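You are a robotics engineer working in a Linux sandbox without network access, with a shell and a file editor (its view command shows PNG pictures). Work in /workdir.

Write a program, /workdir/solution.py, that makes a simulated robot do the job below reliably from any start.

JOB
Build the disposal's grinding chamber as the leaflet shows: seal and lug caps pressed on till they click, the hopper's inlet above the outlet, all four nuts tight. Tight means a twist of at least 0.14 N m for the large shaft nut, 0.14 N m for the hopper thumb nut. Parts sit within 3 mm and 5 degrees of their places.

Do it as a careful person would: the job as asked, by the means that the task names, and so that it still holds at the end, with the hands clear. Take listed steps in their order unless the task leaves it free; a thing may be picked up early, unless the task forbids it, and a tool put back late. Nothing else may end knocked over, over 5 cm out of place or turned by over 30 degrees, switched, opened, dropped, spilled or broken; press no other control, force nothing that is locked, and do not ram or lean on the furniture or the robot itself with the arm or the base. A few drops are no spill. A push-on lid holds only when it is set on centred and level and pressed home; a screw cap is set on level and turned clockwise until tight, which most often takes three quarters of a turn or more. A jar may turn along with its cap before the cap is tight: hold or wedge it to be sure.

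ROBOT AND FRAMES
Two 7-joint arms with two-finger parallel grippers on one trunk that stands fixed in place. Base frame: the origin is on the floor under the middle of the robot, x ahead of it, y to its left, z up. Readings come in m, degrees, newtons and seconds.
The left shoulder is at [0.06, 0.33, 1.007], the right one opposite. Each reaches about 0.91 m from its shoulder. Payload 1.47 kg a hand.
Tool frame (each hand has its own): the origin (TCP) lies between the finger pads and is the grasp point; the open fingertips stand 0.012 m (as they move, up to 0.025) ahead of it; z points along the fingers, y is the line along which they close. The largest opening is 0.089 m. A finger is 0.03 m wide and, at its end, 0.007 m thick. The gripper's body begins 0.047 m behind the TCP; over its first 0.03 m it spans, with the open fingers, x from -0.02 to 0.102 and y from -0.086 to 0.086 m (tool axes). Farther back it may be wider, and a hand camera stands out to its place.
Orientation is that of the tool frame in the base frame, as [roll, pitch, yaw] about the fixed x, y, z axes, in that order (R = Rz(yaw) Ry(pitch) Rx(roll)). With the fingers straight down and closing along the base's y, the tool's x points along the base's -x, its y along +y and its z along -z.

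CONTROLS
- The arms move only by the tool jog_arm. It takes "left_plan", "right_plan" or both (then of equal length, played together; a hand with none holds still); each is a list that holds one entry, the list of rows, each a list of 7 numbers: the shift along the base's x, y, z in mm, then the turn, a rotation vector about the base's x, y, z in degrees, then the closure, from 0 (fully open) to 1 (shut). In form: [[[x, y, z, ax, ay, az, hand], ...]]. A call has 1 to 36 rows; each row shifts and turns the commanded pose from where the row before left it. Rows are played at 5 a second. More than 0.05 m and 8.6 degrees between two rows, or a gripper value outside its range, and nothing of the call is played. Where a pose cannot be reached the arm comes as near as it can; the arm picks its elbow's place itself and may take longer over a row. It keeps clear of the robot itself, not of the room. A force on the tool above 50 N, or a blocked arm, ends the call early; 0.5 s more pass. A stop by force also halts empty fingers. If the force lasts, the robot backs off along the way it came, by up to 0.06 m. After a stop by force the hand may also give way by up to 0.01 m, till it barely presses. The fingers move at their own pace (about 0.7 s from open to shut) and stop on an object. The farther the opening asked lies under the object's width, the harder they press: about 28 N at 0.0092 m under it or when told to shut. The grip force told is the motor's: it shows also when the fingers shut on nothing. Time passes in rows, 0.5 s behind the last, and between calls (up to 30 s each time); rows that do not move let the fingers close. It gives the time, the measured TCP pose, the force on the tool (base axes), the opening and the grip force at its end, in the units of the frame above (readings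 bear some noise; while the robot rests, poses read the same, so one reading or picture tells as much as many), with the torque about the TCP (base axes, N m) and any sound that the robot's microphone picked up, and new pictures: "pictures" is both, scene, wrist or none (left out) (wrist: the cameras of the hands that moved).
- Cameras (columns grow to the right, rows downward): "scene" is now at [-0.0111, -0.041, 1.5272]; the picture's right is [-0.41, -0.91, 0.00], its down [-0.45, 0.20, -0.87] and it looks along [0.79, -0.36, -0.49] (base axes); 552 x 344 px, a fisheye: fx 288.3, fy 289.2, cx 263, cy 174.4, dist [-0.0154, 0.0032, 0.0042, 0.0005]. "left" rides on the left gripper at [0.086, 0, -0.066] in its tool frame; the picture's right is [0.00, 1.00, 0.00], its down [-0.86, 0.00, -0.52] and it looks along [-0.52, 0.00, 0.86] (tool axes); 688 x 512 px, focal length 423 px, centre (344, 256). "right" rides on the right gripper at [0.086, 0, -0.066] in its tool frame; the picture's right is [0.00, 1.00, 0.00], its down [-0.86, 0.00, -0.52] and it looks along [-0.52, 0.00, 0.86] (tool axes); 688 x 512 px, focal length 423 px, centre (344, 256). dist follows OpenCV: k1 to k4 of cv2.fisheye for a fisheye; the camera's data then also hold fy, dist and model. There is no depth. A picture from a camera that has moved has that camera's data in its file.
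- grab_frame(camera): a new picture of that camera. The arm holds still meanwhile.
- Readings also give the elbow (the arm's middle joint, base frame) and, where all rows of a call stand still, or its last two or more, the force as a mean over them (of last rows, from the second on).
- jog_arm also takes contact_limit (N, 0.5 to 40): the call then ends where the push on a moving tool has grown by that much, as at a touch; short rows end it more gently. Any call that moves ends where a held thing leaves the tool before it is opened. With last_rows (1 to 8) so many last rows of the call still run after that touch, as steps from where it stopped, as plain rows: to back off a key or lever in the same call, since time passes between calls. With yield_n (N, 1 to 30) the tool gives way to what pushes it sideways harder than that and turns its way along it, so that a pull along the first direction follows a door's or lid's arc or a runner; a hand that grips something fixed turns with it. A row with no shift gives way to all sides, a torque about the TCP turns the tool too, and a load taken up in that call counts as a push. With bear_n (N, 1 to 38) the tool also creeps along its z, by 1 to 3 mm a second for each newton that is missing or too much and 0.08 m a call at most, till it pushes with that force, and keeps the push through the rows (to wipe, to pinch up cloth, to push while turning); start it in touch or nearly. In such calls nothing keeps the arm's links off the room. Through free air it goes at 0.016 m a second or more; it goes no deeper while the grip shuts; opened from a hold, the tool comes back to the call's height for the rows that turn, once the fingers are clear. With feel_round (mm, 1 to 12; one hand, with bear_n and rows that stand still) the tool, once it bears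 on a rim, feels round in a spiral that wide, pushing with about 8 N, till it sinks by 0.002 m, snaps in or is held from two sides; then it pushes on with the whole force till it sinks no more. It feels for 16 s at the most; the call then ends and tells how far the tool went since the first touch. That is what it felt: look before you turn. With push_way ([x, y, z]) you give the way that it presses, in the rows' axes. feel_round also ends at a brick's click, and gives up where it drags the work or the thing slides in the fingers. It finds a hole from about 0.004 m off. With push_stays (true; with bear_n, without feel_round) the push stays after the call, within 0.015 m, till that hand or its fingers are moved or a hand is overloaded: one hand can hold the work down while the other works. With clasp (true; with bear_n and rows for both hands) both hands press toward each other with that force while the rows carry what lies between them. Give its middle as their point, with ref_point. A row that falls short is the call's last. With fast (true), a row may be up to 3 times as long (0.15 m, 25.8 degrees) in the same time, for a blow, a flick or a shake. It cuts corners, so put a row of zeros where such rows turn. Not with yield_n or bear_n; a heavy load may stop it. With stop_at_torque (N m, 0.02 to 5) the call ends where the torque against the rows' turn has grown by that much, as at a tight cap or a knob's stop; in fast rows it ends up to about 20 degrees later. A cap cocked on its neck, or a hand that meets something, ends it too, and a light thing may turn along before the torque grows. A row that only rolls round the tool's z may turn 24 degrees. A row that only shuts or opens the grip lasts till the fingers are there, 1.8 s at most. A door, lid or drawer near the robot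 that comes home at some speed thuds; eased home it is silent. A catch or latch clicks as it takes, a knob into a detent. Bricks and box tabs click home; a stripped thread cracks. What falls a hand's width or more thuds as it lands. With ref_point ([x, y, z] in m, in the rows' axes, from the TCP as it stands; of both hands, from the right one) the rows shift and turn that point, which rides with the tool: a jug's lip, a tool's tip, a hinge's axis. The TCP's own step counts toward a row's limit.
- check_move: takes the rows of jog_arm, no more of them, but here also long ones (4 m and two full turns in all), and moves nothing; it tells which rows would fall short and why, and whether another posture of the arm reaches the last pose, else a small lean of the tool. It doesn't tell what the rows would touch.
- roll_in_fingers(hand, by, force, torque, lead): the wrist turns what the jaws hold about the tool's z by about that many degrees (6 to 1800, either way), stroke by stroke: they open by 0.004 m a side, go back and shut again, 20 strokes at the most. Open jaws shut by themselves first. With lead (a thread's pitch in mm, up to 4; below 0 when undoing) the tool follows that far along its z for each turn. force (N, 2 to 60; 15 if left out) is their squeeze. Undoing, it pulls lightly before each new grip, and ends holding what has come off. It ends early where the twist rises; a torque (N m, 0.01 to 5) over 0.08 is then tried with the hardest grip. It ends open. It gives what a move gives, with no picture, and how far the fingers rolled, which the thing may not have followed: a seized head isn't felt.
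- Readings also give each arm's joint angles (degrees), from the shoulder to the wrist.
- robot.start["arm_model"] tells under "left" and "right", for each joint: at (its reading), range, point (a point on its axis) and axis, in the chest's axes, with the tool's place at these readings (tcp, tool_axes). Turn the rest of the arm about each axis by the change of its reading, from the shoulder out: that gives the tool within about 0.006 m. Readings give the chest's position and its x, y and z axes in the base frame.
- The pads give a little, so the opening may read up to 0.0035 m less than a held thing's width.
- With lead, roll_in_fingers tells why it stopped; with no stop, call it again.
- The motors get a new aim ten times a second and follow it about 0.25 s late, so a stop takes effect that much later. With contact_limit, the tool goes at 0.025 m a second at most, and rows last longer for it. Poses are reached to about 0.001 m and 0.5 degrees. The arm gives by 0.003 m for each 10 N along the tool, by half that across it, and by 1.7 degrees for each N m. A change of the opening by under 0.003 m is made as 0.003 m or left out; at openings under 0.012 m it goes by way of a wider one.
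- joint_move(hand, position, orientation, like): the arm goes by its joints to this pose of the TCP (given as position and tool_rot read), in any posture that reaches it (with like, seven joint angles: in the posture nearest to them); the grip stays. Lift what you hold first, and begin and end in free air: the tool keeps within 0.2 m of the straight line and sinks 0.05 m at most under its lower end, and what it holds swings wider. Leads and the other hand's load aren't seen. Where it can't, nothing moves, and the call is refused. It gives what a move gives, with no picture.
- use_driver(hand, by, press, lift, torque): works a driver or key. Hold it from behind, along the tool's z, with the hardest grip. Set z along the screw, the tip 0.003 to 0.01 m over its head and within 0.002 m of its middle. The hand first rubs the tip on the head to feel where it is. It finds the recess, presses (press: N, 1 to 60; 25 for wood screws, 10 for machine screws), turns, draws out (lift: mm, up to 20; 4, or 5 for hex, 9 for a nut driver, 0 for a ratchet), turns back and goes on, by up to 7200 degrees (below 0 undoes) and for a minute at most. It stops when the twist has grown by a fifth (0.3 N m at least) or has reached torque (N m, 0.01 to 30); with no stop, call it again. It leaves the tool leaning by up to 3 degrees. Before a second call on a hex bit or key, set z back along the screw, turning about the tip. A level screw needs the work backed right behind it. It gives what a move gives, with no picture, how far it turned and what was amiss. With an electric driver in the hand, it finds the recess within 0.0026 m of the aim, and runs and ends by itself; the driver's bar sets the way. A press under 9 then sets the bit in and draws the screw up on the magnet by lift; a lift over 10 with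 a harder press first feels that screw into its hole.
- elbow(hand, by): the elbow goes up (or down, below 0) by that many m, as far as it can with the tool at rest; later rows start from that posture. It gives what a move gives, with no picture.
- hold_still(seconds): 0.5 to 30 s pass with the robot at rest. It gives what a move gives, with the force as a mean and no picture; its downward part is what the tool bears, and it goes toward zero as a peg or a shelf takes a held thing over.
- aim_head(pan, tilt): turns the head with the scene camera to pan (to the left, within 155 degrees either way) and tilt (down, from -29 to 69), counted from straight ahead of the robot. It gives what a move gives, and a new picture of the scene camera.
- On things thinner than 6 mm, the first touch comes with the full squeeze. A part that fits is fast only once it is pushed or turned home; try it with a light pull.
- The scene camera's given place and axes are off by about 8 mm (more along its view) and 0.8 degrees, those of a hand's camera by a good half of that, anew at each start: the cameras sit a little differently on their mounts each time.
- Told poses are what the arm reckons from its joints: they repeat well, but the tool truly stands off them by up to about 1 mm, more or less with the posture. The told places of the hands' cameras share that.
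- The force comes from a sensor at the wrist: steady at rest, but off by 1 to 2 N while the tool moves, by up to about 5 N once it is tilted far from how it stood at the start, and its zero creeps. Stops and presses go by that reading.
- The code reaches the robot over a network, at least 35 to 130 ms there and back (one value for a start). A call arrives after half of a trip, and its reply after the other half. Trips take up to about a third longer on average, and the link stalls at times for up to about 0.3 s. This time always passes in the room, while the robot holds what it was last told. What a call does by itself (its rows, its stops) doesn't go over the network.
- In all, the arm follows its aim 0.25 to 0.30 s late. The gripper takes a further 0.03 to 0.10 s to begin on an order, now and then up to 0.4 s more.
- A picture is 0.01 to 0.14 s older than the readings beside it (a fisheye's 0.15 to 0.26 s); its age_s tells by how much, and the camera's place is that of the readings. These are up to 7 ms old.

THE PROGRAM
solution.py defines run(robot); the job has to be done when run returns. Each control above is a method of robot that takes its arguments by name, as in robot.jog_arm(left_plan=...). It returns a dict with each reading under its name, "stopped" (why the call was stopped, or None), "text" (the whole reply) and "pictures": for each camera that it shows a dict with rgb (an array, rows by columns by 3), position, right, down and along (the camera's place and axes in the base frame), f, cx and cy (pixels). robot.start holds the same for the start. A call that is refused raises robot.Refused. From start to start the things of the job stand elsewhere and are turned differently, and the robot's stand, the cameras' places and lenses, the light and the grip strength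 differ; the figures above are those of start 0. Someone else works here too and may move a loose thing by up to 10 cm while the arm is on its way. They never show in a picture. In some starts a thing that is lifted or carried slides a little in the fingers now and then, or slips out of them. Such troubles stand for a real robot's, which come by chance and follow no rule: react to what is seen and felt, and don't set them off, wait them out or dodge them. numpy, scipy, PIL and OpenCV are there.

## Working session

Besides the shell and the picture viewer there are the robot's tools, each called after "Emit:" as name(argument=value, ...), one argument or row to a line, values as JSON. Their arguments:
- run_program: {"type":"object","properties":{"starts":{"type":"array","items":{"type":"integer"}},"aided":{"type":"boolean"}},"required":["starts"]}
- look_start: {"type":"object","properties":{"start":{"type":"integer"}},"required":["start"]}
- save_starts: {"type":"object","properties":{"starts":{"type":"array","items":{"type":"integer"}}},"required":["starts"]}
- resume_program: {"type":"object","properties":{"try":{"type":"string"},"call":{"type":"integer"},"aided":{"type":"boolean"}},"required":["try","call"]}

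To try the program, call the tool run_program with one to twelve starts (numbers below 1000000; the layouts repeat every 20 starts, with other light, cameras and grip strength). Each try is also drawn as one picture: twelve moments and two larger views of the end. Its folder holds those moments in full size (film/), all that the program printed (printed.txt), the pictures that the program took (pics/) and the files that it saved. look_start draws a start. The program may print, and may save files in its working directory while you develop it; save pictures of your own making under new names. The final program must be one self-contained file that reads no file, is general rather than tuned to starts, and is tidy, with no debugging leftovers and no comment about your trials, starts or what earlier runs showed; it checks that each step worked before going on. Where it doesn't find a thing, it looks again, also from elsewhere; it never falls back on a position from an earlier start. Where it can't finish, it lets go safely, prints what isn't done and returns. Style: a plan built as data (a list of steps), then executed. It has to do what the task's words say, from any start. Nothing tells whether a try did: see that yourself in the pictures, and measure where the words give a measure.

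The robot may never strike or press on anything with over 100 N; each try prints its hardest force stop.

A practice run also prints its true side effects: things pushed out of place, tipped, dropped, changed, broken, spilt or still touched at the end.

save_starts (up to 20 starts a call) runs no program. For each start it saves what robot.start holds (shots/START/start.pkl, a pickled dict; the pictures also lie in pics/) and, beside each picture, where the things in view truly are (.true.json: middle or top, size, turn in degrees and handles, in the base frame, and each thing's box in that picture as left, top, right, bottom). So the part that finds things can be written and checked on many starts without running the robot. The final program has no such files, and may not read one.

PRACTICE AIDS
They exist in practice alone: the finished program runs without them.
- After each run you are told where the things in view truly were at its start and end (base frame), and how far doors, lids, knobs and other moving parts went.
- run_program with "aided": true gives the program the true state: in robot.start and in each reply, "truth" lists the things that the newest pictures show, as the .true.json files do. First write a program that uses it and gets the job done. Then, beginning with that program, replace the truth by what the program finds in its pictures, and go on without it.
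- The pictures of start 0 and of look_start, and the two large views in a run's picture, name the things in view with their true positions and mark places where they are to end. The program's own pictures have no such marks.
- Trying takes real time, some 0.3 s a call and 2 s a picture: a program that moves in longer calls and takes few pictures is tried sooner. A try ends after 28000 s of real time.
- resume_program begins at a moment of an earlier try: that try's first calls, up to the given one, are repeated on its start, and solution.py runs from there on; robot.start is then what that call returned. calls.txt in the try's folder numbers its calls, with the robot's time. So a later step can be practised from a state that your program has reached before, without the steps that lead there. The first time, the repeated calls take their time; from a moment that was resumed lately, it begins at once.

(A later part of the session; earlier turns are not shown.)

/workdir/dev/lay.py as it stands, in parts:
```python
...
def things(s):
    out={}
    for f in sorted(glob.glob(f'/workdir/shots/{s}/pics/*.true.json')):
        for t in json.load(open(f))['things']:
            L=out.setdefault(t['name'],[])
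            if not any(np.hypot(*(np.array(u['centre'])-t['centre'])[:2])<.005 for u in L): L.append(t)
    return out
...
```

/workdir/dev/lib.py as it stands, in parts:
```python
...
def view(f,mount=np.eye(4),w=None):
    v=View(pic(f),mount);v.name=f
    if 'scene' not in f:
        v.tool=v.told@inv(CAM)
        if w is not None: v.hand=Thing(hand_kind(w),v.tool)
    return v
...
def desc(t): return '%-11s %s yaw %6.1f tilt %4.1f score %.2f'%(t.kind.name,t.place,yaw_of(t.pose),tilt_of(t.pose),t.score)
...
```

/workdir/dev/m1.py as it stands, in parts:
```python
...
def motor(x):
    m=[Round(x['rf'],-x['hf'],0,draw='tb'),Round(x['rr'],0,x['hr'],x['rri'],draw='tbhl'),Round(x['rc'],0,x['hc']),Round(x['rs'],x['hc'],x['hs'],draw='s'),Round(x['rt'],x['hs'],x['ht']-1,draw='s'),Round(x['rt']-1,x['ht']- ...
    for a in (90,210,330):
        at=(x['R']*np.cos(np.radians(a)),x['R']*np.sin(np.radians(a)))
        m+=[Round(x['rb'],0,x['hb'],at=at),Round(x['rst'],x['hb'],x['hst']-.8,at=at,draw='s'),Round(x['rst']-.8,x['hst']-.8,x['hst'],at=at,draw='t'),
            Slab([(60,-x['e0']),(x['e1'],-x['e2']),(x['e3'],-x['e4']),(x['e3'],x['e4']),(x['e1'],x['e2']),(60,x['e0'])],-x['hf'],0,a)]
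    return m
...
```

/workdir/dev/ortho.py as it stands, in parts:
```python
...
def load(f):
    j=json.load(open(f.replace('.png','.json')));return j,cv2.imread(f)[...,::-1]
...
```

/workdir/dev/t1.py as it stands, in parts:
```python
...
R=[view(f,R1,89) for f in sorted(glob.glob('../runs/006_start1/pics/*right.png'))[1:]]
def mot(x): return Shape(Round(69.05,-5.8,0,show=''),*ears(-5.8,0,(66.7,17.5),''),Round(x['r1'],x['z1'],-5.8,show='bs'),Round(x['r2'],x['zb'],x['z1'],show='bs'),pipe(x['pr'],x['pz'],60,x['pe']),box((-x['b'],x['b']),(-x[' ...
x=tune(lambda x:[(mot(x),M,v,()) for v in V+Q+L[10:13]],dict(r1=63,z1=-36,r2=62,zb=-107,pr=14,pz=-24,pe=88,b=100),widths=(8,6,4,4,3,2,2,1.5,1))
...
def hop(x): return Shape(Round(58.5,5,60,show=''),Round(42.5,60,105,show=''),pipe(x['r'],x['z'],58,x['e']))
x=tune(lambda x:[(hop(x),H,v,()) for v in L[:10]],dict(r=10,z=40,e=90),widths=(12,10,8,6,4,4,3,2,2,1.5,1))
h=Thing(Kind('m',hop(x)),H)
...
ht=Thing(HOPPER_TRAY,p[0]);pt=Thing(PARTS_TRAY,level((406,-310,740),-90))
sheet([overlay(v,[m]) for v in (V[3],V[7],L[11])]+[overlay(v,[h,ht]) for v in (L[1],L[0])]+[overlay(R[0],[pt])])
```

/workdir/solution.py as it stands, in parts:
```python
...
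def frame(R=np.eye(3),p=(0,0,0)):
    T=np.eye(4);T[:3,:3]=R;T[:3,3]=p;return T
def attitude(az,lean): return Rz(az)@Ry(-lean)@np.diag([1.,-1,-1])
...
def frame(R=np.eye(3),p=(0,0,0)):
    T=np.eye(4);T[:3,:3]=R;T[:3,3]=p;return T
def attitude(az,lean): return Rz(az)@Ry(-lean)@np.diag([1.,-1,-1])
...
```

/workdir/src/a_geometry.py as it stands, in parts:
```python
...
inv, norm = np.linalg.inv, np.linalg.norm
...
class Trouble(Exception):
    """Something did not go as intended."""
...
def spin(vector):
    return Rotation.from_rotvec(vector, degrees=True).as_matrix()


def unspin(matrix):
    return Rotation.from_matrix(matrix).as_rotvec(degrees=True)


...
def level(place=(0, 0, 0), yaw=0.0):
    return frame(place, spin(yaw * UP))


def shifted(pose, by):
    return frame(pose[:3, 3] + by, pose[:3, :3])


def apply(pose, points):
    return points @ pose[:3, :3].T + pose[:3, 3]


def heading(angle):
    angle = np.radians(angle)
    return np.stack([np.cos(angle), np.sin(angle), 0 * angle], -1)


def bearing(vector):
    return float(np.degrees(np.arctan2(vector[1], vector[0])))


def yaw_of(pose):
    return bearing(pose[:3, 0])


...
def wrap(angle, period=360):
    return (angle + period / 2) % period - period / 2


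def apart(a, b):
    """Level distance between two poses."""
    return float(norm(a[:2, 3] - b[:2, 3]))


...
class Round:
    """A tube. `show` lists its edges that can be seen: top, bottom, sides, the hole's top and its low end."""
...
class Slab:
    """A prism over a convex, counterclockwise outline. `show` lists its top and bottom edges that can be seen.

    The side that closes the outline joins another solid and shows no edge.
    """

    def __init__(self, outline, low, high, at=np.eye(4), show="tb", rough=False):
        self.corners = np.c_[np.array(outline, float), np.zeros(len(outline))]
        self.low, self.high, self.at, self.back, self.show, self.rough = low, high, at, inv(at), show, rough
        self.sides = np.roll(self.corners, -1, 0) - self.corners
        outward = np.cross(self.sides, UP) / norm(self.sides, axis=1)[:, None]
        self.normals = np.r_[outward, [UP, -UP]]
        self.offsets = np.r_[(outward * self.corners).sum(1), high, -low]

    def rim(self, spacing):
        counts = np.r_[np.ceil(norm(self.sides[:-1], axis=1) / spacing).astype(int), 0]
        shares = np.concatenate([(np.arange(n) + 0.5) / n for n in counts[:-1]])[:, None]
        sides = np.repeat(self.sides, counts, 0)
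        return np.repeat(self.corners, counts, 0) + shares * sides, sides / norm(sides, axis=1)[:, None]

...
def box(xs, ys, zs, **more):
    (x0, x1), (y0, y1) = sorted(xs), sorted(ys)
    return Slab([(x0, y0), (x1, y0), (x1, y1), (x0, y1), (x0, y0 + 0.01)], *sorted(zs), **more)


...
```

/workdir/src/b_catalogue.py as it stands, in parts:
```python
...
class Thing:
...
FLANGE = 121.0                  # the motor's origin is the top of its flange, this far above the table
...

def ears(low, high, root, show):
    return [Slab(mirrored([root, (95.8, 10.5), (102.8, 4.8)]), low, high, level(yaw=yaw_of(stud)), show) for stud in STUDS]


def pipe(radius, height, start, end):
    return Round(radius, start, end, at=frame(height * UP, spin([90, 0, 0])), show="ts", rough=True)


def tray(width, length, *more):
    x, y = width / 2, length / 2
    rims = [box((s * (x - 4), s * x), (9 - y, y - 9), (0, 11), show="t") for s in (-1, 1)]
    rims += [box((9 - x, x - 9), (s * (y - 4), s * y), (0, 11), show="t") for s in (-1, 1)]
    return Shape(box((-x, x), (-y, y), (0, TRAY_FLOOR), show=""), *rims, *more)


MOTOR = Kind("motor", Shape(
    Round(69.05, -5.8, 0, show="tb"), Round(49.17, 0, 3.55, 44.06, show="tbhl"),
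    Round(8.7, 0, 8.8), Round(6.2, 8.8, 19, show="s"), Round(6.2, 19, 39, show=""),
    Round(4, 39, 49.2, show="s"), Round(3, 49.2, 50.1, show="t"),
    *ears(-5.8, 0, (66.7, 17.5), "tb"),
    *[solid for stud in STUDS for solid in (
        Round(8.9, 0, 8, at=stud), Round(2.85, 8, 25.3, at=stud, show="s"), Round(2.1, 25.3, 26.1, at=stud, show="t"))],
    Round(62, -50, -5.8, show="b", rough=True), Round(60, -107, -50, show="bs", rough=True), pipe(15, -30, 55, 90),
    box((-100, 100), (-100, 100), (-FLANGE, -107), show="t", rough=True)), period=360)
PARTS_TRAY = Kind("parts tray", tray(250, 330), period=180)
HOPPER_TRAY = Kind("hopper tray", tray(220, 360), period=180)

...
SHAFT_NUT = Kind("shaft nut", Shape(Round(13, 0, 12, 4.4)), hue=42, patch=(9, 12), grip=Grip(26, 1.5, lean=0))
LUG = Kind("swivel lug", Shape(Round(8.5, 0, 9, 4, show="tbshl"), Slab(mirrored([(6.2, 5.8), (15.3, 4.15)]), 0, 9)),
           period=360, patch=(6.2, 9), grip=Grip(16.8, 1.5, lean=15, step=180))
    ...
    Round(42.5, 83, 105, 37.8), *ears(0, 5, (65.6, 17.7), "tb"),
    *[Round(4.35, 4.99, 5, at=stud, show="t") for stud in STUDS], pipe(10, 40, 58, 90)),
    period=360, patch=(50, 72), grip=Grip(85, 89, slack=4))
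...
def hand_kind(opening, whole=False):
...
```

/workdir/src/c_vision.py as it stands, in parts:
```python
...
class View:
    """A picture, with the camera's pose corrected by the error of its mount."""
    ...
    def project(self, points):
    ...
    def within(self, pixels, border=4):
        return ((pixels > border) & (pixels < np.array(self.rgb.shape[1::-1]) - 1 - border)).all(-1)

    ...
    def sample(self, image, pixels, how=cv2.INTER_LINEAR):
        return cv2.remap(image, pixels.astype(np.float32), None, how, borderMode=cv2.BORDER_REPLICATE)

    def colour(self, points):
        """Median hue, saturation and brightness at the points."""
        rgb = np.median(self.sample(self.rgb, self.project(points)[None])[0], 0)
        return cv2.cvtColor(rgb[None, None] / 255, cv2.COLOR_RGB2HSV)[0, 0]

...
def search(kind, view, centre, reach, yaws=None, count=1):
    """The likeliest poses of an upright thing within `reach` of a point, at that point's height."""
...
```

View /tmp/m.png

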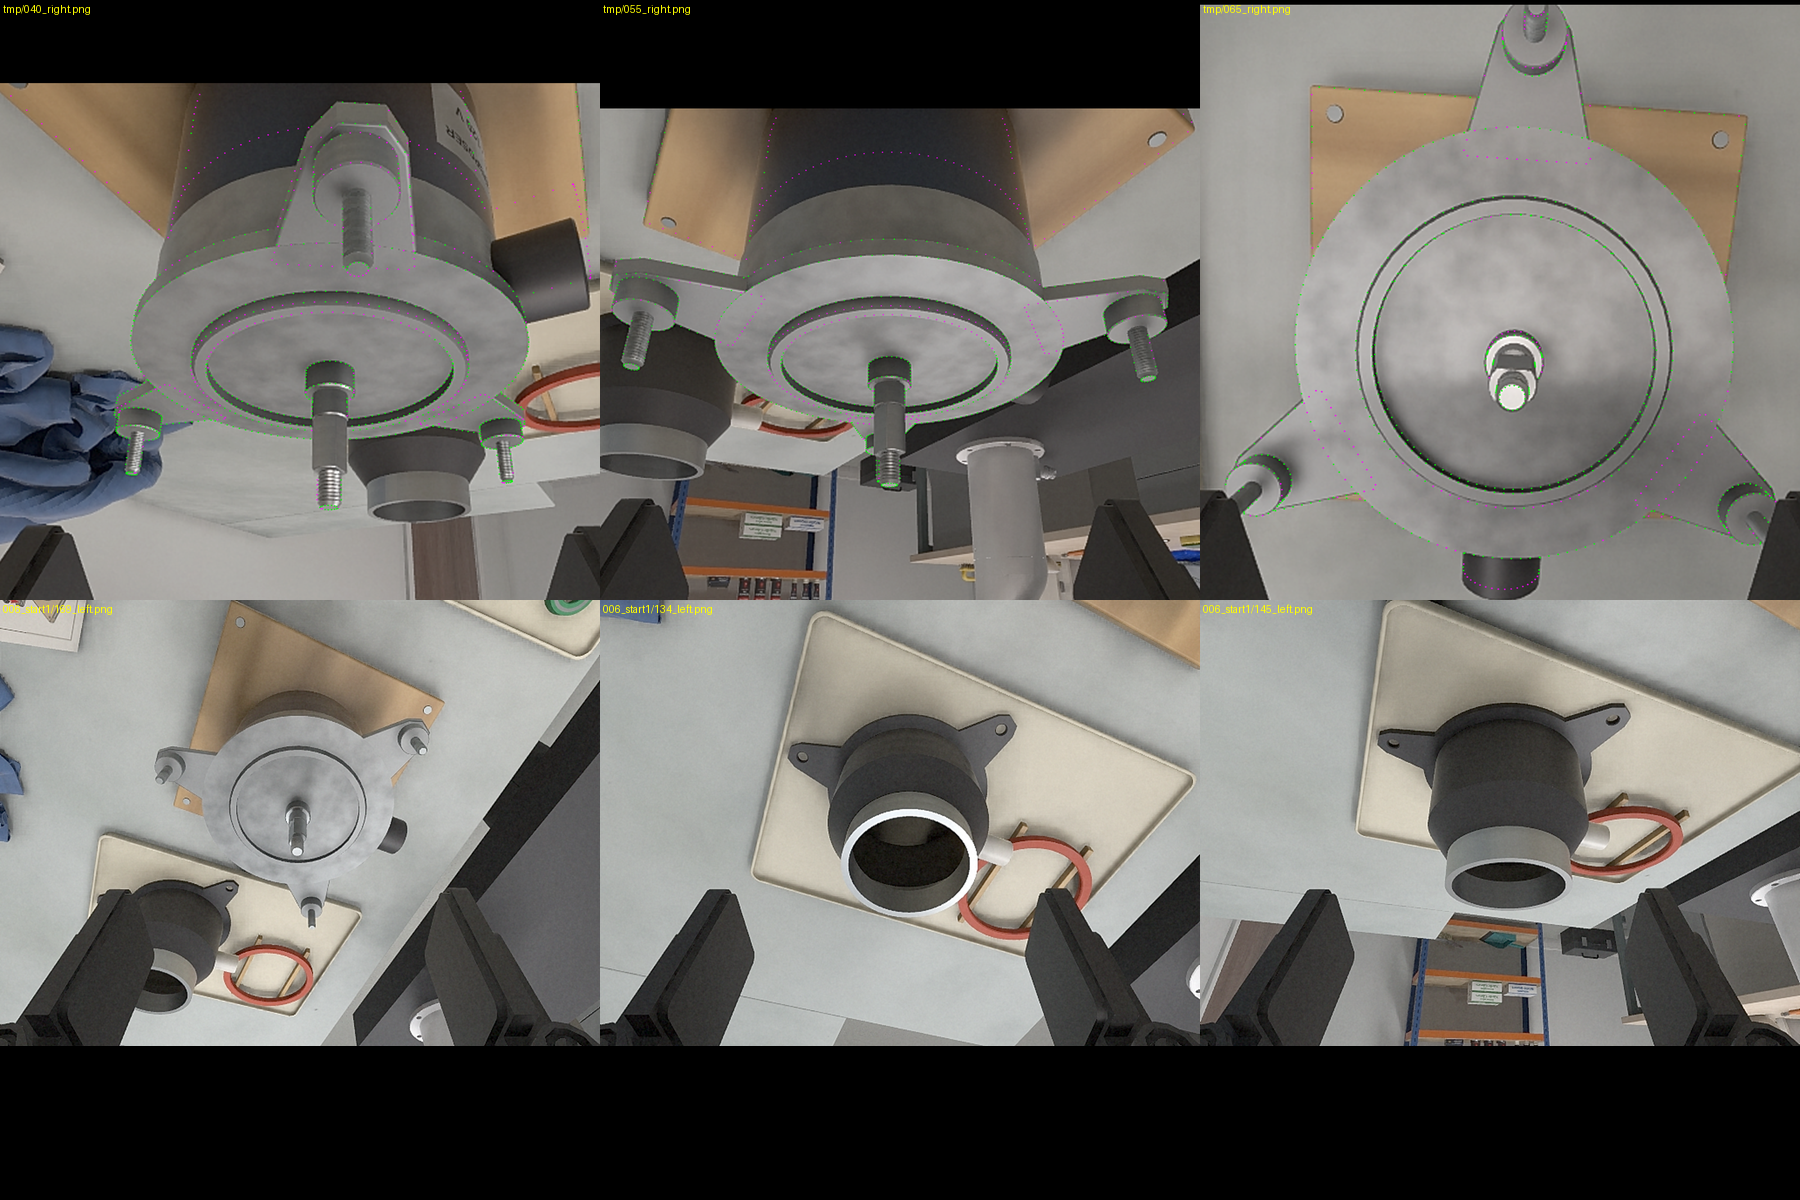

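```bash
cd /workdir/src && python3 - <<'E'
s=open('a_geometry.py').read()
s=s.replace('''
    The side that closes the outline joins another solid and shows no edge.
''','''
    If it is `joined` to another solid, the side that closes the outline shows no edge.
''')
s=s.replace('''show="tb", rough=False):
        self.corners''','''show="tb", rough=False, joined=False):
        self.joined, self.corners''').replace('self.joined, self.corners = np.c_','self.joined, self.corners = joined, np.c_')
s=s.replace('''        counts = np.r_[np.ceil(norm(self.sides[:-1], axis=1) / spacing).astype(int), 0]
''','''        counts = np.ceil(norm(self.sides, axis=1) / spacing).astype(int)
        counts[-1] *= not self.joined
''').replace('''/ n for n in counts[:-1]])''','''/ n for n in counts if n])''').replace(', (x0, y0 + 0.01)]',']')
open('a_geometry.py','w').write(s)
s=open('b_catalogue.py').read()
s=s.replace('level(yaw=yaw_of(stud)), show) for','level(yaw=yaw_of(stud)), joined=True)\n            for').replace('def ears(low, high, root, show)','def ears(low, high, root)').replace(', "tb"),','),').replace('4.15)]), 0, 9)','4.15)]), 0, 9, joined=True)')
s=s.replace('''    Round(62, -50, -5.8, show="b", rough=True), Round(60, -107, -50, show="bs", rough=True), pipe(15, -30, 55, 90),
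    box((-100, 100), (-100, 100), (-FLANGE, -107), show="t", rough=True)), period=360)''','''    Round(64.4, -32.2, -5.8, show="b", rough=True), Round(63.3, -103.5, -32.2, show="bs", rough=True), pipe(14.3, -18, 60, 87.5),
    box((-100, 100), (-100, 100), (-FLANGE, -103.5), show="t", rough=True)), period=360)''')
s=s.replace('tray(220, 360)','tray(250, 330)')
open('b_catalogue.py','w').write(s)
E
cd ../dev; sed -i "s/,(66.7,17.5),'')/,(66.7,17.5))/; s/for v in L\[:10\]/for v in L[:5]/" t1.py; python3 t1.py
```

```text
{'r1': 64.42, 'z1': -32.24, 'r2': 63.35, 'zb': -103.56, 'pr': 14.28, 'pz': -17.88, 'pe': 87.46, 'b': 99.77} 0.78Traceback (most recent call last):
  File "/workdir/dev/t1.py", line 12, in <module>
    x=tune(lambda x:[(hop(x),H,v,()) for v in L[:5]],dict(r=10,z=40,e=90),widths=(12,10,8,6,4,4,3,2,2,1.5,1))
  File "/workdir/dev/lib.py", line 47, in tune
    k=~sh.hides(P,eye)&v.shows(apply(T,P),oth);M.append((k,*v.nearest_edges(apply(T,P[k]),W[k]@T[:3,:3].T,w)))
                                                            ~~~~~~~~~~~~~~~^^^^^^^^^^^^^^^^^^^^^^^^^^^^^^^^^
  File "solution.py", line 376, in nearest_edges
  File "solution.py", line 376, in <genexpr>
  File "solution.py", line 361, in sample
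cv2.error: OpenCV(4.12.0) /io/opencv/modules/imgproc/src/imgwarp.cpp:1703: error: (-215:Assertion failed) !_map1.empty() in function 'remap'
```

View /tmp/m.png

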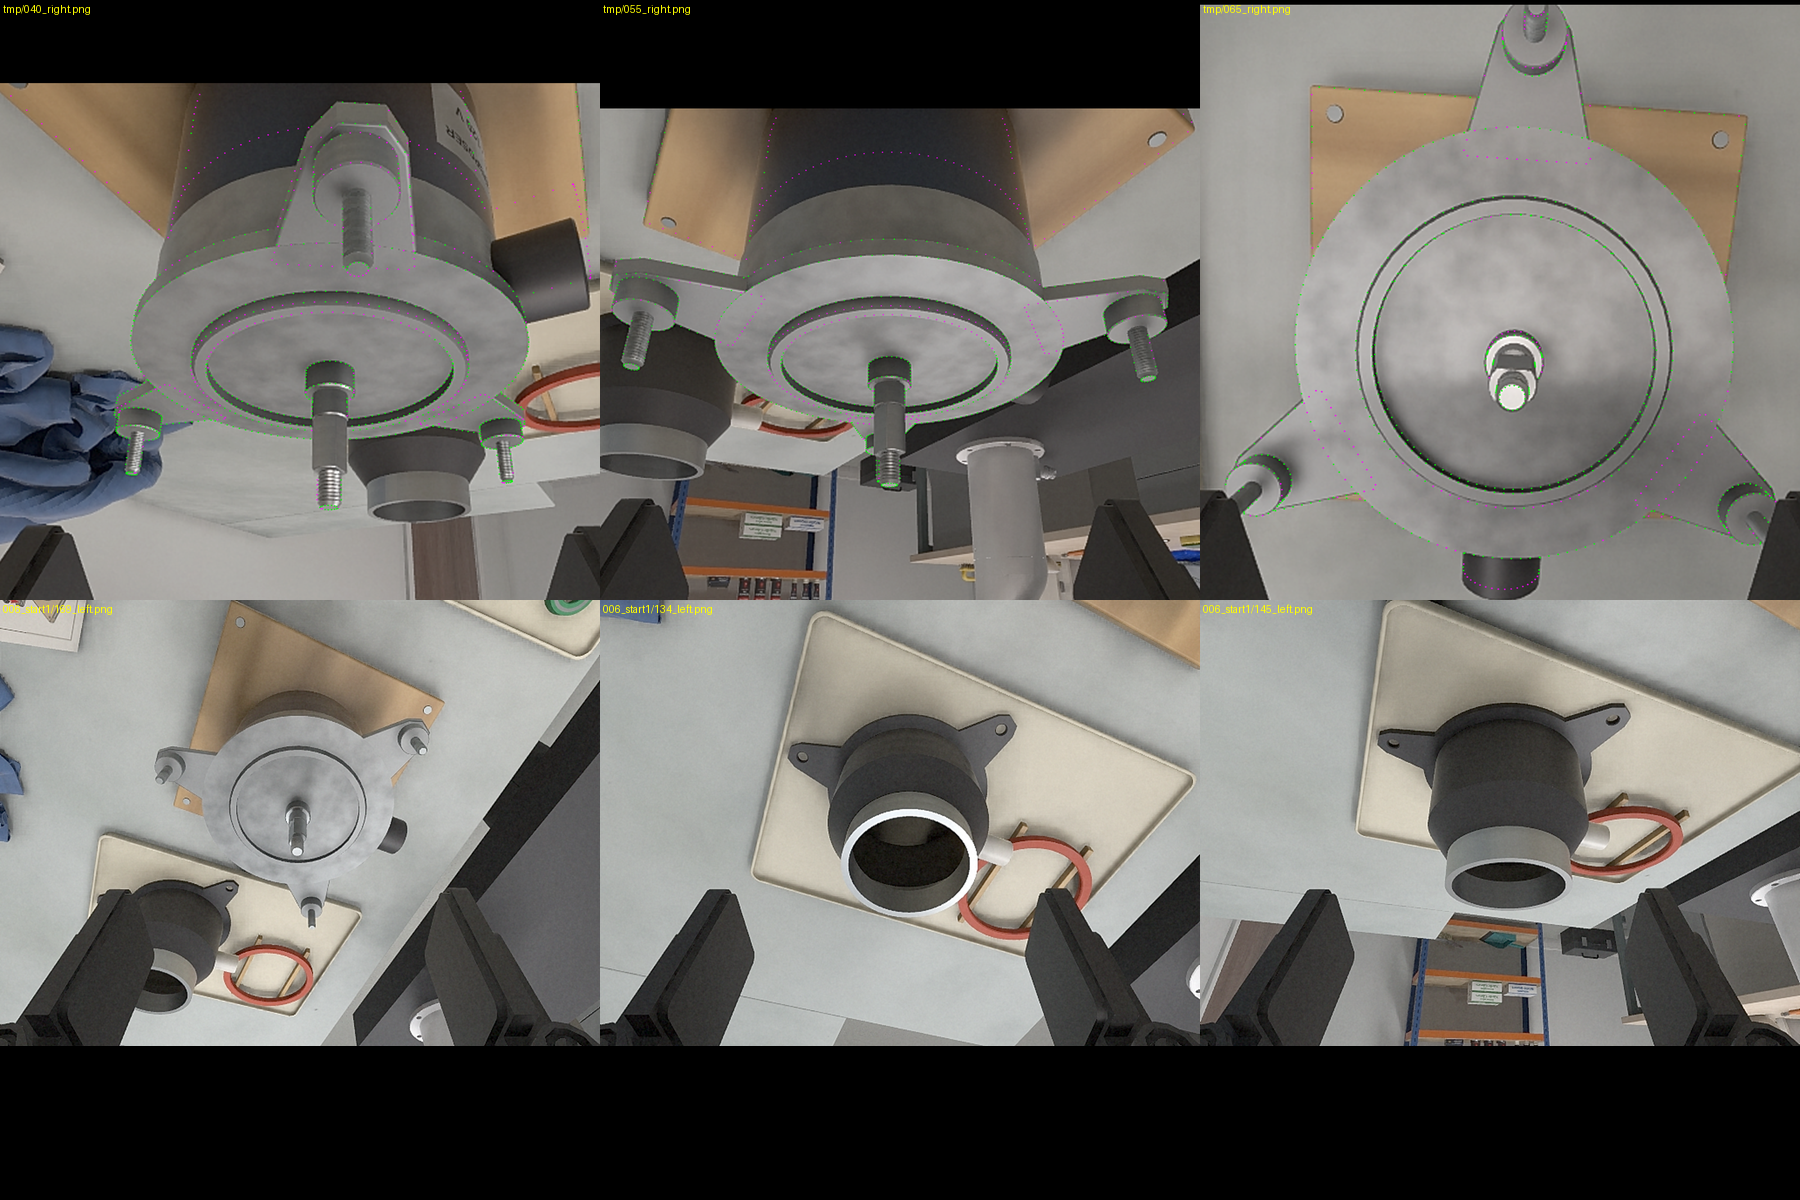

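```bash
cd /workdir/dev; rm /tmp/m.png; sed -i "s/for v in L\[:5\]/for v in (L[1],L[4],L[5],L[11])/; /^x=tune(lambda x:\[(mot/d; s/^m=Thing(Kind('m',mot.*/m=Thing(MOTOR,M)/; s/for v in (V\[3\],V\[7\],L\[11\])/for v in (V[3],)/; s/for v in (L\[1\],L\[0\])/for v in (L[1],)/" t1.py; python3 t1.py
```

```text
{'r': 10.22, 'z': 46.82, 'e': 85.32} 0.74
[array([[  0.04,  -1.  ,   0.  , 471.12],
       [  1.  ,   0.04,   0.  , 259.44],
       [  0.  ,   0.  ,   1.  , 740.  ],
       [  0.  ,   0.  ,   0.  ,   1.  ]])] 0.5939559936523438
```

View /tmp/m.png

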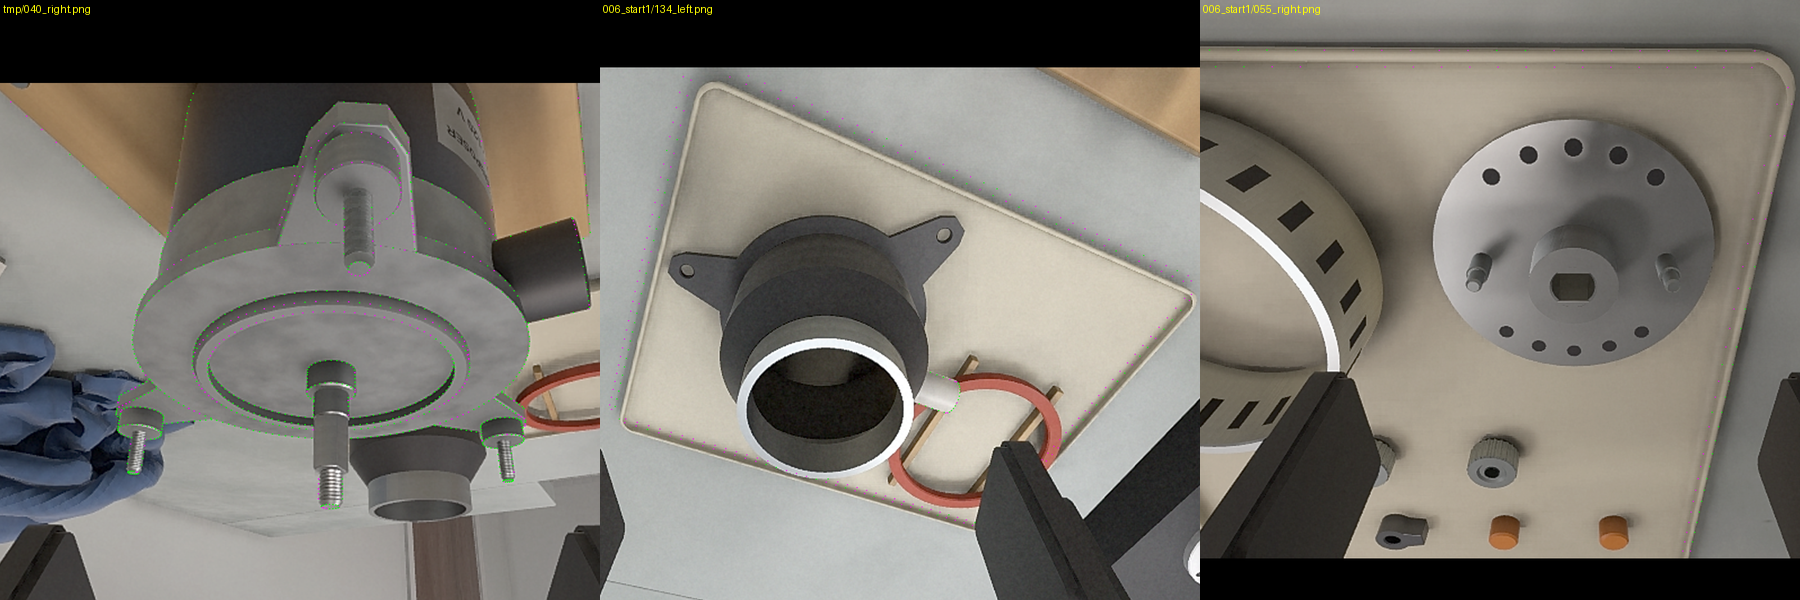

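```bash
cd /workdir/src && sed -i 's/pipe(10, 40, 58, 90)/pipe(10.2, 46.8, 58, 85.3)/' b_catalogue.py && cd ../dev && cat > t2.py <<'E'
from lib import *
from lay import things
def wood_spot(view,table):
    cell=5.
    grid=np.stack(np.meshgrid(np.arange(150,1100,cell),np.arange(-900,900,cell),[table+17.],indexing='ij'),-1)[:,:,0]
    px=view.project(grid);hsv=cv2.cvtColor(view.sample(view.rgb,px)/255,cv2.COLOR_RGB2HSV)
    wood=(abs(hsv[...,0]-30)<14)&(hsv[...,1]>.4)&(hsv[...,2]>.2)&view.within(px)&(norm(grid[...,:2],axis=2)<1050)
    share=cv2.blur(cv2.morphologyEx(wood.astype(np.float32),cv2.MORPH_OPEN,np.ones((3,3))),(41,41),borderType=cv2.BORDER_CONSTANT)
    share=cv2.GaussianBlur(share,(0,0),3)
    return grid.reshape(-1,3)[share.argmax()],share.max(),hsv,wood
for s in range(20):
    v=view(f'/workdir/shots/{s}/pics/000_scene.png');T=np.array(things(s)['compact disposal motor'][0]['centre'])*1000
    p,q,hsv,wood=wood_spot(v,740)
    t=time.time();c=search(MOTOR,v,np.array([p[0],p[1],861]),120)
    print(s,(p-T)[:2],round(float(q),2),np.median(hsv[wood],0),(c[0][:2,3]-T[:2]),round(wrap(yaw_of(c[0])-things(s)['compact disposal motor'][0]['yaw'])),round(time.time()-t,1))
E
python3 t2.py
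```

```text
0 [-42. -13.] 0.35 [33.58  0.49  0.46] [-10. -21.] -4 2.5
1 [-17.  -7.] 0.34 [29.69  0.5   0.39] [ -1. -11.] 2 2.4
2 [-23.   9.] 0.39 [31.84  0.51  0.51] [9. 9.] 4 2.4
3 [-29.  13.] 0.33 [32.38  0.47  0.47] [7. 9.] 1 2.4
4 [-28.  16.] 0.4 [31.86  0.48  0.58] [ 0. 16.] 1 2.4
5 [-13.   7.] 0.38 [31.07  0.48  0.49] [15.  7.] 1 2.3
6 [-14.  27.] 0.28 [32.27  0.48  0.6 ] [-6.  3.] 2 2.3
7 [-47.  -5.] 0.39 [30.75  0.5   0.57] [-23.  -1.] 1 2.3
8 [-19.  16.] 0.35 [27.41  0.51  0.42] [ 1. 16.] -119 2.3
9 [-28.  -3.] 0.44 [30.19  0.54  0.51] [-116.    1.] -103 2.4
10 [-53.  -9.] 0.35 [32.61  0.49  0.56] [-17.  -9.] -5 2.7
11 [-48.   9.] 0.36 [30.27  0.49  0.56] [-124.    1.] 100 2.6
12 [-27.  -7.] 0.37 [33.12  0.48  0.43] [ 13. -11.] -1 2.6
13 [-55.  15.] 0.38 [32.85  0.49  0.5 ] [-19.  15.] -1 2.2
14 [-41. -22.] 0.42 [28.57  0.53  0.58] [ -1. -18.] -5 1.6
15 [-27. -15.] 0.38 [31.66  0.49  0.48] [  1. -15.] -2 1.8
16 [-43.   6.] 0.4 [31.36  0.51  0.55] [-15.   6.] 0 2.1
17 [-23.  -6.] 0.42 [32.92  0.5   0.54] [ -3. -10.] -2 1.9
18 [-31.  -8.] 0.4 [31.79  0.52  0.55] [ -3. -12.] -1 1.9
19 [-23.  -6.] 0.37 [33.86  0.49  0.54] [  1. -14.] -4 1.7
```

```bash
cd /workdir/src && cat > d_arm.py <<'E'

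# ---------------------------------------------------------------- an arm

FULL_OPENING = 89.0
CAMERA = np.array([86.0, 0.0, -66.0])           # in the tool frame
SIGHT = np.array([-0.43, 0.0, 0.903])           # the line of sight that passes just over the fingers
WRIST = np.array([0.0, 0.0, -265.0])
ROLL_LIMIT = 168.0
ROWS = 36


class Arm:
    def __init__(self, robot, side):
        self.robot, self.side, self.readings = robot, side, robot.start
        model = robot.start["arm_model"][side]
        chest = frame(1000 * np.array(robot.start["chest position"]), np.array(robot.start["chest axes"]).T)
        self.zero, self.limits = np.array(model["at"]), np.array(model["range"])
        self.axes = np.array(model["axis"]) @ chest[:3, :3].T
        self.axes /= norm(self.axes, axis=1)[:, None]
        self.pivots = apply(chest, 1000 * np.array(model["point"]))
        self.tool = chest @ frame(1000 * np.array(model["tcp"]), spin(unspin(np.array(model["tool_axes"]).T)))
        self.shoulder = self.pivots[1]
        self.outward = np.sign(self.shoulder[1])
        self.swivel = 20.0 if side == "right" else 0.0      # keeps the right elbow off the wall cabinet
        self.asked = self.opening
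        self.mount, self.calibrated = np.eye(4), False
        self.load, self.hold = None, np.eye(4)              # the part in the fingers and its pose in the tool frame

    # readings

    def reading(self, name):
        return np.array(self.readings[f"{self.side}_{name}"], float)

    @property
    def pose(self):
        return frame(1000 * self.reading("position"), Rotation.from_euler("xyz", self.reading("tool_rot"), degrees=True).as_matrix())

    @property
    def opening(self):
        return 1000 * float(self.reading("opening"))

    def heard(self, *sounds):
        return any(sound in line for line in self.readings["text"].splitlines() if "heard" in line for sound in sounds)

    # kinematics

    def forward(self, joints):
        turned, moved = np.tile(np.eye(3), (len(joints), 1, 1)), np.zeros((len(joints), 3))
        axes, pivots = [], []
        for axis, pivot, angles in zip(self.axes, self.pivots, (joints - self.zero).T):
            axes.append(turned @ axis)
            pivots.append(turned @ pivot + moved)
            turned = turned @ spin(angles[:, None] * axis)
            moved = pivots[-1] - turned @ pivot
        return turned @ self.tool[:3, :3], turned @ self.tool[:3, 3] + moved, np.stack(axes, 1), np.stack(pivots, 1)

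    def solve(self, poses):
        """Joint angles for the tool poses, and whether each is reached."""
        poses = np.reshape(poses, (-1, 4, 4))
        way = poses[:, :3, 3] - self.shoulder
        joints = np.tile([0, 10, self.swivel, 100, 0, 70, 0.0], (len(poses), 1))
        joints[:, 0] = np.sign(self.axes[0, 2]) * np.degrees(np.arctan2(way[:, 1], way[:, 0])) - self.swivel
        turned, _, axes, _ = self.forward(joints)
        camera = np.einsum("nji,nj->ni", turned, poses[:, :3, 0])
        joints[:, 6] = np.degrees(np.arctan2(camera[:, 1], camera[:, 0])) * np.sign((axes[:, 6] * turned[:, :, 2]).sum(1))
        free, lever = [0, 1, 3, 4, 5, 6], 250.0
        for _ in range(25):
            turned, place, axes, pivots = self.forward(joints)
            error = np.c_[poses[:, :3, 3] - place, lever * np.radians(unspin(poses[:, :3, :3] @ turned.transpose(0, 2, 1)))]
            slopes = np.concatenate([np.cross(axes, place[:, None] - pivots), lever * axes], 2)[:, free]
            step = np.linalg.solve(slopes @ slopes.transpose(0, 2, 1) + 100 * np.eye(6), slopes @ error[..., None])[..., 0]
            joints[:, free] += np.degrees(step * np.minimum(1, 0.4 / (abs(step).max(1, keepdims=True) + 1e-9)))
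            joints[:, 6] = wrap(joints[:, 6])
            joints[:, :6] = joints[:, :6].clip(self.limits[:6, 0] + 3, self.limits[:6, 1] - 3)
            joints[:, 3] = joints[:, 3].clip(30)
        return joints, (norm(error, axis=1) < 0.5) & (abs(joints[:, 6]) < ROLL_LIMIT)

    def reaches(self, poses):
        return self.solve(poses)[1]

    def radial(self, point):
        return bearing(point - self.shoulder)

    def drawn_in(self, pose):
        """The pose, or the nearest one toward the shoulder that can be reached."""
        poses = [shifted(pose, -by * heading(self.radial(pose[:3, 3]))) for by in range(0, 300, 10)]
        reached = self.reaches(poses)
        if not reached.any():
            raise Trouble(f"the {self.side} arm can't get there")
        return poses[reached.argmax()]

    # motion

    def call(self, control, **arguments):
        try:
            self.readings = getattr(self.robot, control)(**arguments)
        except self.robot.Refused as refusal:
            raise Trouble(f"{control} was refused: {refusal}") from None
        if self.load:
            self.load.pose = self.pose @ self.hold
        return self.readings["stopped"]

    def row(self, shift=(0, 0, 0), turn=(0, 0, 0), opening=None):
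        opening = self.asked if opening is None else opening
        return [float(value) for value in (*shift, *turn, np.clip(1 - opening / FULL_OPENING, 0, 1))]

    def play(self, rows, **options):
        """Plays the rows, and tells why they were stopped, if they were."""
        for first in range(0, len(rows), ROWS):
            if stopped := self.call("jog_arm", **{f"{self.side}_plan": [rows[first:first + ROWS]]}, **options):
                return stopped
        return None

    def rows_to(self, goal, step):
        shift, turn = goal[:3, 3] - self.pose[:3, 3], unspin(goal[:3, :3] @ self.pose[:3, :3].T)
        count = int(max(norm(shift) / step, norm(turn) / 8)) + 1
        return [self.row(shift / count, turn / count)] * count

    def glide(self, goal, step=22.0):
        """Goes straight to the pose through free air."""
        if stopped := self.play(self.rows_to(goal, step)):
            raise Trouble(stopped)

    def rise(self, height, step=12.0):
        self.glide(shifted(self.pose, height * UP), step)

    def feel(self, goal, step=2.0, limit=4.0):
        """Goes straight toward the pose, and tells whether it touched something."""
        return bool(self.play(self.rows_to(goal, step), contact_limit=limit))

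    def swing(self, goal):
        joints = self.solve(goal)[0][0]
        angles = Rotation.from_matrix(goal[:3, :3]).as_euler("xyz", degrees=True)
        if stopped := self.call("joint_move", hand=self.side, position=(goal[:3, 3] / 1000).tolist(),
                                orientation=angles.tolist(), like=joints.tolist()):
            raise Trouble(stopped)

    def open_to(self, opening):
        self.asked = float(np.clip(opening, 0, FULL_OPENING))
        self.play([self.row()])

    def look(self):
        self.call("hold_still", seconds=0.5)
        picture = self.robot.grab_frame(camera=self.side)["pictures"][self.side]
        return View(picture, self.mount, Thing(hand_kind(round(self.opening)), self.pose))

E
cat > e_bench.py <<'E'

# ---------------------------------------------------------------- the bench: what is where

USUAL_TABLE = 740.0             # where the search begins; the motor's fit then gives the height
TRAY_DISTANCE = 290.0           # about how far to the sides of the motor the search for the trays begins
HEADROOM = 45.0
FOUND = 0.45                    # share of a shape's edges that must show in a picture
FLAT = np.array([3.0, 3.0, 0, 0, 0, 4.0])
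MOUNT_SLACK = np.array([5, 5, 5, 0.6, 0.6, 0.6])
CALIBRATION_VIEWS = [(0, 25, 330), (-60, 15, 240), (-120, 0, 220), (0, 0, 220), (0, 35, 230), (60, 15, 300), (120, 0, 220)]


def viewpoint(target, azimuth, lean, distance):
    axes = attitude(azimuth, lean)
    return frame(target - axes @ (CAMERA + distance * SIGHT), axes)


def has_colour(thing, view):
    kind = thing.kind
    hue, saturation, _ = view.colour(apply(thing.pose, kind.patch[0] * heading(np.arange(0, 360, 15.0)) + kind.patch[1] * UP))
    return saturation < 0.33 if kind.hue is None else saturation > 0.35 and abs(wrap(hue - kind.hue)) < 25


class Bench:
    def __init__(self, robot):
        self.robot = robot
        self.arms = [Arm(robot, side) for side in ("left", "right")]
        self.motor, self.trays, self.loose, self.fitted = None, [], [], []
        self.active = None

    @property
    def table(self):
        return self.motor.place[2] - FLANGE if self.motor else USUAL_TABLE

    def things(self, *but):
        return [t for t in (self.motor, *self.trays, *self.loose, *self.fitted) if t and t not in but]

    def nearest_arm(self, point):
        return min(self.arms, key=lambda arm: norm(arm.shoulder[:2] - point[:2]))

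    def move_motor(self, pose):
        change = pose @ inv(self.motor.pose)
        for thing in (self.motor, *self.fitted):
            thing.pose = change @ thing.pose

    def clearance(self, shape, poses, things, most=10.0):
        """For each pose, the least gap between the shape and the things or the table."""
        poses = np.reshape(poses, (-1, 4, 4))
        points = shape.skin @ poses[:, :3, :3].transpose(0, 2, 1) + poses[:, None, :3, 3]
        gaps = np.minimum(points[..., 2] - self.table, most)
        for thing in things:
            near = points[..., 2] < thing.place[2] + thing.shape.high + most
            near[near] = norm(points[near][:, :2] - thing.place[:2], axis=1) < thing.shape.radius + most
            if near.any():
                gaps[near] = np.minimum(gaps[near], thing.gap(points[near]))
        return gaps.min(1)

    def settled(self, kind, pose):
        """The pose at the height at which the thing rests there: on the table, a tray or the tray's sticks."""
        if not kind.grip:
            return pose
        poses = [shifted(pose, (self.table + height - pose[2, 3]) * UP) for height in (0, TRAY_FLOOR, STICKS)]
        return poses[np.argmax(self.clearance(kind.shape, [shifted(p, 1.5 * UP) for p in poses], self.trays) > -0.5)]

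    # getting about

    def rest(self, arm):
        self.travel(arm, frame((300, arm.outward * 340 + 70 * (arm.side == "left"), self.table + 330), attitude(0)), alone=False)

    def aloft(self, arm, pose):
        """A pose over this one in which the hand and its load are above everything."""
        points = apply(pose, hand_kind(round(arm.opening), True).shape.skin)
        if arm.load:
            points = np.r_[points, apply(pose @ arm.hold, arm.load.shape.skin)]
        top = max([t.place[2] + t.shape.high for t in self.things(arm.load)], default=USUAL_TABLE + 200)
        lacking = top + HEADROOM - points[:, 2].min()
        return arm.drawn_in(shifted(pose, lacking * UP)) if lacking > 5 else pose

    def travel(self, arm, goal, alone=True):
        """Brings the tool to a pose by way of the free air above the bench, with the other arm out of its way."""
        if alone and self.active is not arm:
            self.rest(next(other for other in self.arms if other is not arm))
            self.active = arm
        here = arm.pose
        if (start := self.aloft(arm, here)) is not here:
            arm.glide(start)
        arm.swing(end := self.aloft(arm, goal))
        if end is not goal:
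            arm.glide(goal)

    def overlook(self, point, arm=None, distance=410.0, turn=0.0):
        arm = arm or self.nearest_arm(point)
        poses = [viewpoint(point, arm.radial(point) + turn, lean, distance) for lean in (25, 35, 45, 55)]
        reached = arm.reaches(poses)
        self.travel(arm, poses[reached.argmax()] if reached.any() else arm.drawn_in(poses[-1]))
        return arm, arm.look()

    # finding things

    def detect(self, kind, view, centre, reach, count=1, but=None, yaws=None):
        """Up to `count` things of a kind near a point that are not yet known, the clearest first."""
        others, found = self.things(but), []
        for pose in search(kind, view, centre, reach, yaws, count + (8 if kind.shape.radius < 20 else 2)):
            thing = fit(kind, self.settled(kind, pose), [view], FLAT * (1 + 2 * (kind is not MOTOR and not kind.grip)), others, rough=True)
            if thing.score > FOUND and (not kind.grip or has_colour(thing, view)):
                found.append(thing)
        chosen = []
        for thing in sorted(found, key=lambda t: -t.score):
            if all(apart(thing.pose, other.pose) > 12 for other in (*chosen, *others) if other.kind.grip or other.kind is kind):
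                chosen.append(thing)
        return chosen[:count]

    def glimpse_motor(self):
        """Where the head camera sees the motor's wooden board."""
        grid = np.stack(np.meshgrid(np.arange(150, 1100, 5.0), np.arange(-900, 900, 5.0), [self.table], indexing="ij"), -1)[:, :, 0]
        for pan in (None, 0, -40, 40):
            if pan is not None:
                for arm in self.arms:
                    self.rest(arm)
                self.active = None
            reply = self.robot.start if pan is None else self.robot.aim_head(pan=pan, tilt=50)
            view = View(reply["pictures"]["scene"])
            pixels = view.project(grid)
            hue, saturation, value = cv2.split(cv2.cvtColor(view.sample(view.rgb, pixels) / 255, cv2.COLOR_RGB2HSV))
            wood = (abs(hue - 30) < 14) & (saturation > 0.38) & (value > 0.15) & view.within(pixels) & (norm(grid[..., :2], axis=2) < 1050)
            wood = cv2.morphologyEx(wood.astype(np.float32), cv2.MORPH_OPEN, np.ones((3, 3)))
            share = cv2.GaussianBlur(cv2.blur(wood, (41, 41), borderType=cv2.BORDER_CONSTANT), (0, 0), 3)
            if share.max() > 0.15:
                yield grid.reshape(-1, 3)[share.argmax()]

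    def calibrate(self, arm, thing, rise):
        """Finds the error of the camera's mount from views all round a thing, and the thing's pose with it."""
        for _ in range(3):
            views, start = [], thing.pose
            for turn, lean, distance in CALIBRATION_VIEWS:
                self.travel(arm, arm.drawn_in(viewpoint(thing.place, arm.radial(thing.place) + turn, lean, distance)))
                views.append(arm.look())
            result = calibrated(thing, views, rise, self.things(thing))
            if result.score > 0.55:
                thing.pose, arm.mount, arm.calibrated = result.pose, views[0].mount, True
                print("CAL", arm.side, arm.mount[:3, 3].round(2), unspin(arm.mount[:3, :3]).round(2), result.place.round(2), round(yaw_of(result.pose), 2), round(result.score, 2))
                return
            self.relocate(thing, arm)
        raise Trouble(f"the {arm.side} camera could not be calibrated")

    def find_motor(self):
        for point in self.glimpse_motor():
            for turn in (0, -50):
                arm, view = self.overlook(point + FLANGE * UP, self.arms[1], 330, turn)
                if found := self.detect(MOTOR, view, point + FLANGE * UP, 130):
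                    self.motor = found[0]
                    return self.calibrate(arm, self.motor, 20.0)
        raise Trouble("the motor was not found")

    def survey(self, side, tray_kind, parts):
        """Finds a tray beside the motor and the parts that belong on it."""
        guess = self.motor.place - FLANGE * UP + TRAY_DISTANCE * heading(bearing(self.motor.place) + side)
        for offset in ((0, 0, 0), (120, 0, 0), (-120, 0, 0)):
            arm, view = self.overlook(guess + offset)
            if found := self.detect(tray_kind, view, guess + offset, 130):
                break
        else:
            raise Trouble(f"the {tray_kind.name} was not found")
        self.trays.append(tray := found[0])
        if apart(tray.pose, frame(guess + offset)) > 40:
            arm, view = self.overlook(tray.place)
        for kind, count in parts:
            self.loose += self.detect(kind, view, tray.place + TRAY_FLOOR * UP, 170, count)
            if not arm.calibrated and self.loose[-1].kind is kind:
                self.calibrate(arm, self.loose[-1], 0.0)
                view.mount = arm.mount
        tray.pose = fit(tray_kind, tray.pose, [view], FLAT * 3, self.things(tray), (6, 4, 3, 2)).pose


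def calibrated(thing, views, rise, others):
    """Fits one pose of the thing and one error of the camera's mount to all the views."""
    kind, yaw = thing.kind, yaw_of(thing.pose)
    places = np.array([(search(kind, view, thing.place, 25, [yaw]) or [thing.pose])[0][:3, 3] for view in views])
    slopes, misses = [], []
    for view, place in zip(views, places):
        across = np.eye(3) - np.outer(place - view.eye, place - view.eye) / norm(place - view.eye) ** 2
        slopes.append(across @ np.c_[np.eye(3)[:, :2], -view.pose[:3, :3]])
        misses.append(across @ (place - thing.place))
    step = np.linalg.lstsq(np.r_[np.concatenate(slopes), 0.1 * np.eye(5)], np.r_[np.concatenate(misses), np.zeros(5)], rcond=None)[0]
    for view in views:
        view.mount = view.mount @ frame(step[2:])
    slack = np.array([5, 5, rise, 0, 0, 2 * bool(kind.period)])
    return fit(kind, shifted(thing.pose, [*step[:2], 0]), views, slack, others, (4, 4, 3, 3, 2, 2, 1.5, 1, 1), mount_slack=MOUNT_SLACK)

E
cat > /workdir/dev/build.py <<'E'
import sys,glob
src=''.join(open(f).read() for f in sorted(glob.glob('/workdir/src/[a-z]_*.py')))
for f in sys.argv[1:]: src+='\n'+open(f).read()
open('/workdir/solution.py','w').write(src.rstrip()+'\n')
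E
cat > /workdir/dev/x_survey.py <<'E'
def run(robot):
    import time
    b=Bench(robot);t=time.process_time()
    try:
        b.find_motor()
        b.survey(-90,PARTS_TRAY,[(RING,1),(FLYWHEEL,1),(SEAL,1),(SPACER,1),(SHAFT_NUT,1),(CAP,2),(LUG,2),(THUMB_NUT,3)])
        b.survey(90,HOPPER_TRAY,[(GASKET,1),(HOPPER,1)])
    except Trouble as e: print('TROUBLE',e)
    print('; '.join('%s %.0f %.0f %.0f y%.0f s%.2f'%(t.kind.name[-6:],*t.place,yaw_of(t.pose),t.score) for t in b.things()))
    print('cpu',time.process_time()-t,b.arms[1].readings['clock'])
E
cd /workdir/dev && cat > t3.py <<'E'
from lib import *
V=[view(f,np.eye(4),89) for f in sorted(glob.glob('/tmp/s4/*.png'))[:14:2]]
t=time.time();r=calibrated(Thing(MOTOR,level((449,-20,861),-92.5)),V,20,[]);print(desc(r),V[0].mount[:3,3],unspin(V[0].mount[:3,:3]),time.time()-t)
L=[view(f,np.eye(4),89) for f in sorted(glob.glob('../runs/006_start1/pics/*left.png'))[6:11]]
t=time.time();r=calibrated(Thing(GASKET,level((378,300,752))),L,0,[]);print(desc(r),L[0].mount[:3,3],unspin(L[0].mount[:3,:3]),time.time()-t)
class Rb: start=pickle.load(open('../shots/1/start.pkl','rb'))
for a in Bench(Rb).arms:
  for z in (770,830,890,925,1000,1050):
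    r=np.arange(600,780,2);ok=a.reaches([frame((60+x,a.shoulder[1],z),attitude(0)) for x in r]);print(a.side,z,r[ok].max(),end='; ')
print(a.solve([frame((530,-30,800),attitude(z,80)) for z in (-20,0,20)]))
E
python3 t3.py; python3 build.py x_survey.py
```

```text
motor       [444.91 -23.21 860.87] yaw  -93.3 tilt  0.0 score 0.84 [2.55 0.64 6.13] [-0.29 -0.03 -0.12] 3.0279698371887207
body gasket [374.84 305.23 752.  ] yaw    0.0 tilt  0.0 score 0.82 [ 3.68  2.69 -3.49] [ 0.21 -0.19  0.11] 0.2556931972503662
left 770 722; left 830 718; left 890 710; left 925 702; left 1000 676; left 1050 654; right 770 722; right 830 718; right 890 710; right 925 702; right 1000 676; right 1050 654; (array([[  36.98,   41.44,   20.  ,  118.91, -107.2 ,   86.04,  155.62],
       [  29.44,   34.7 ,   20.  ,  132.41, -131.79,   78.33,  161.45],
       [  22.72,   61.38,   20.  ,  127.57,   14.92,  -91.38,  -15.21]]), array([ True,  True,  True]))
```

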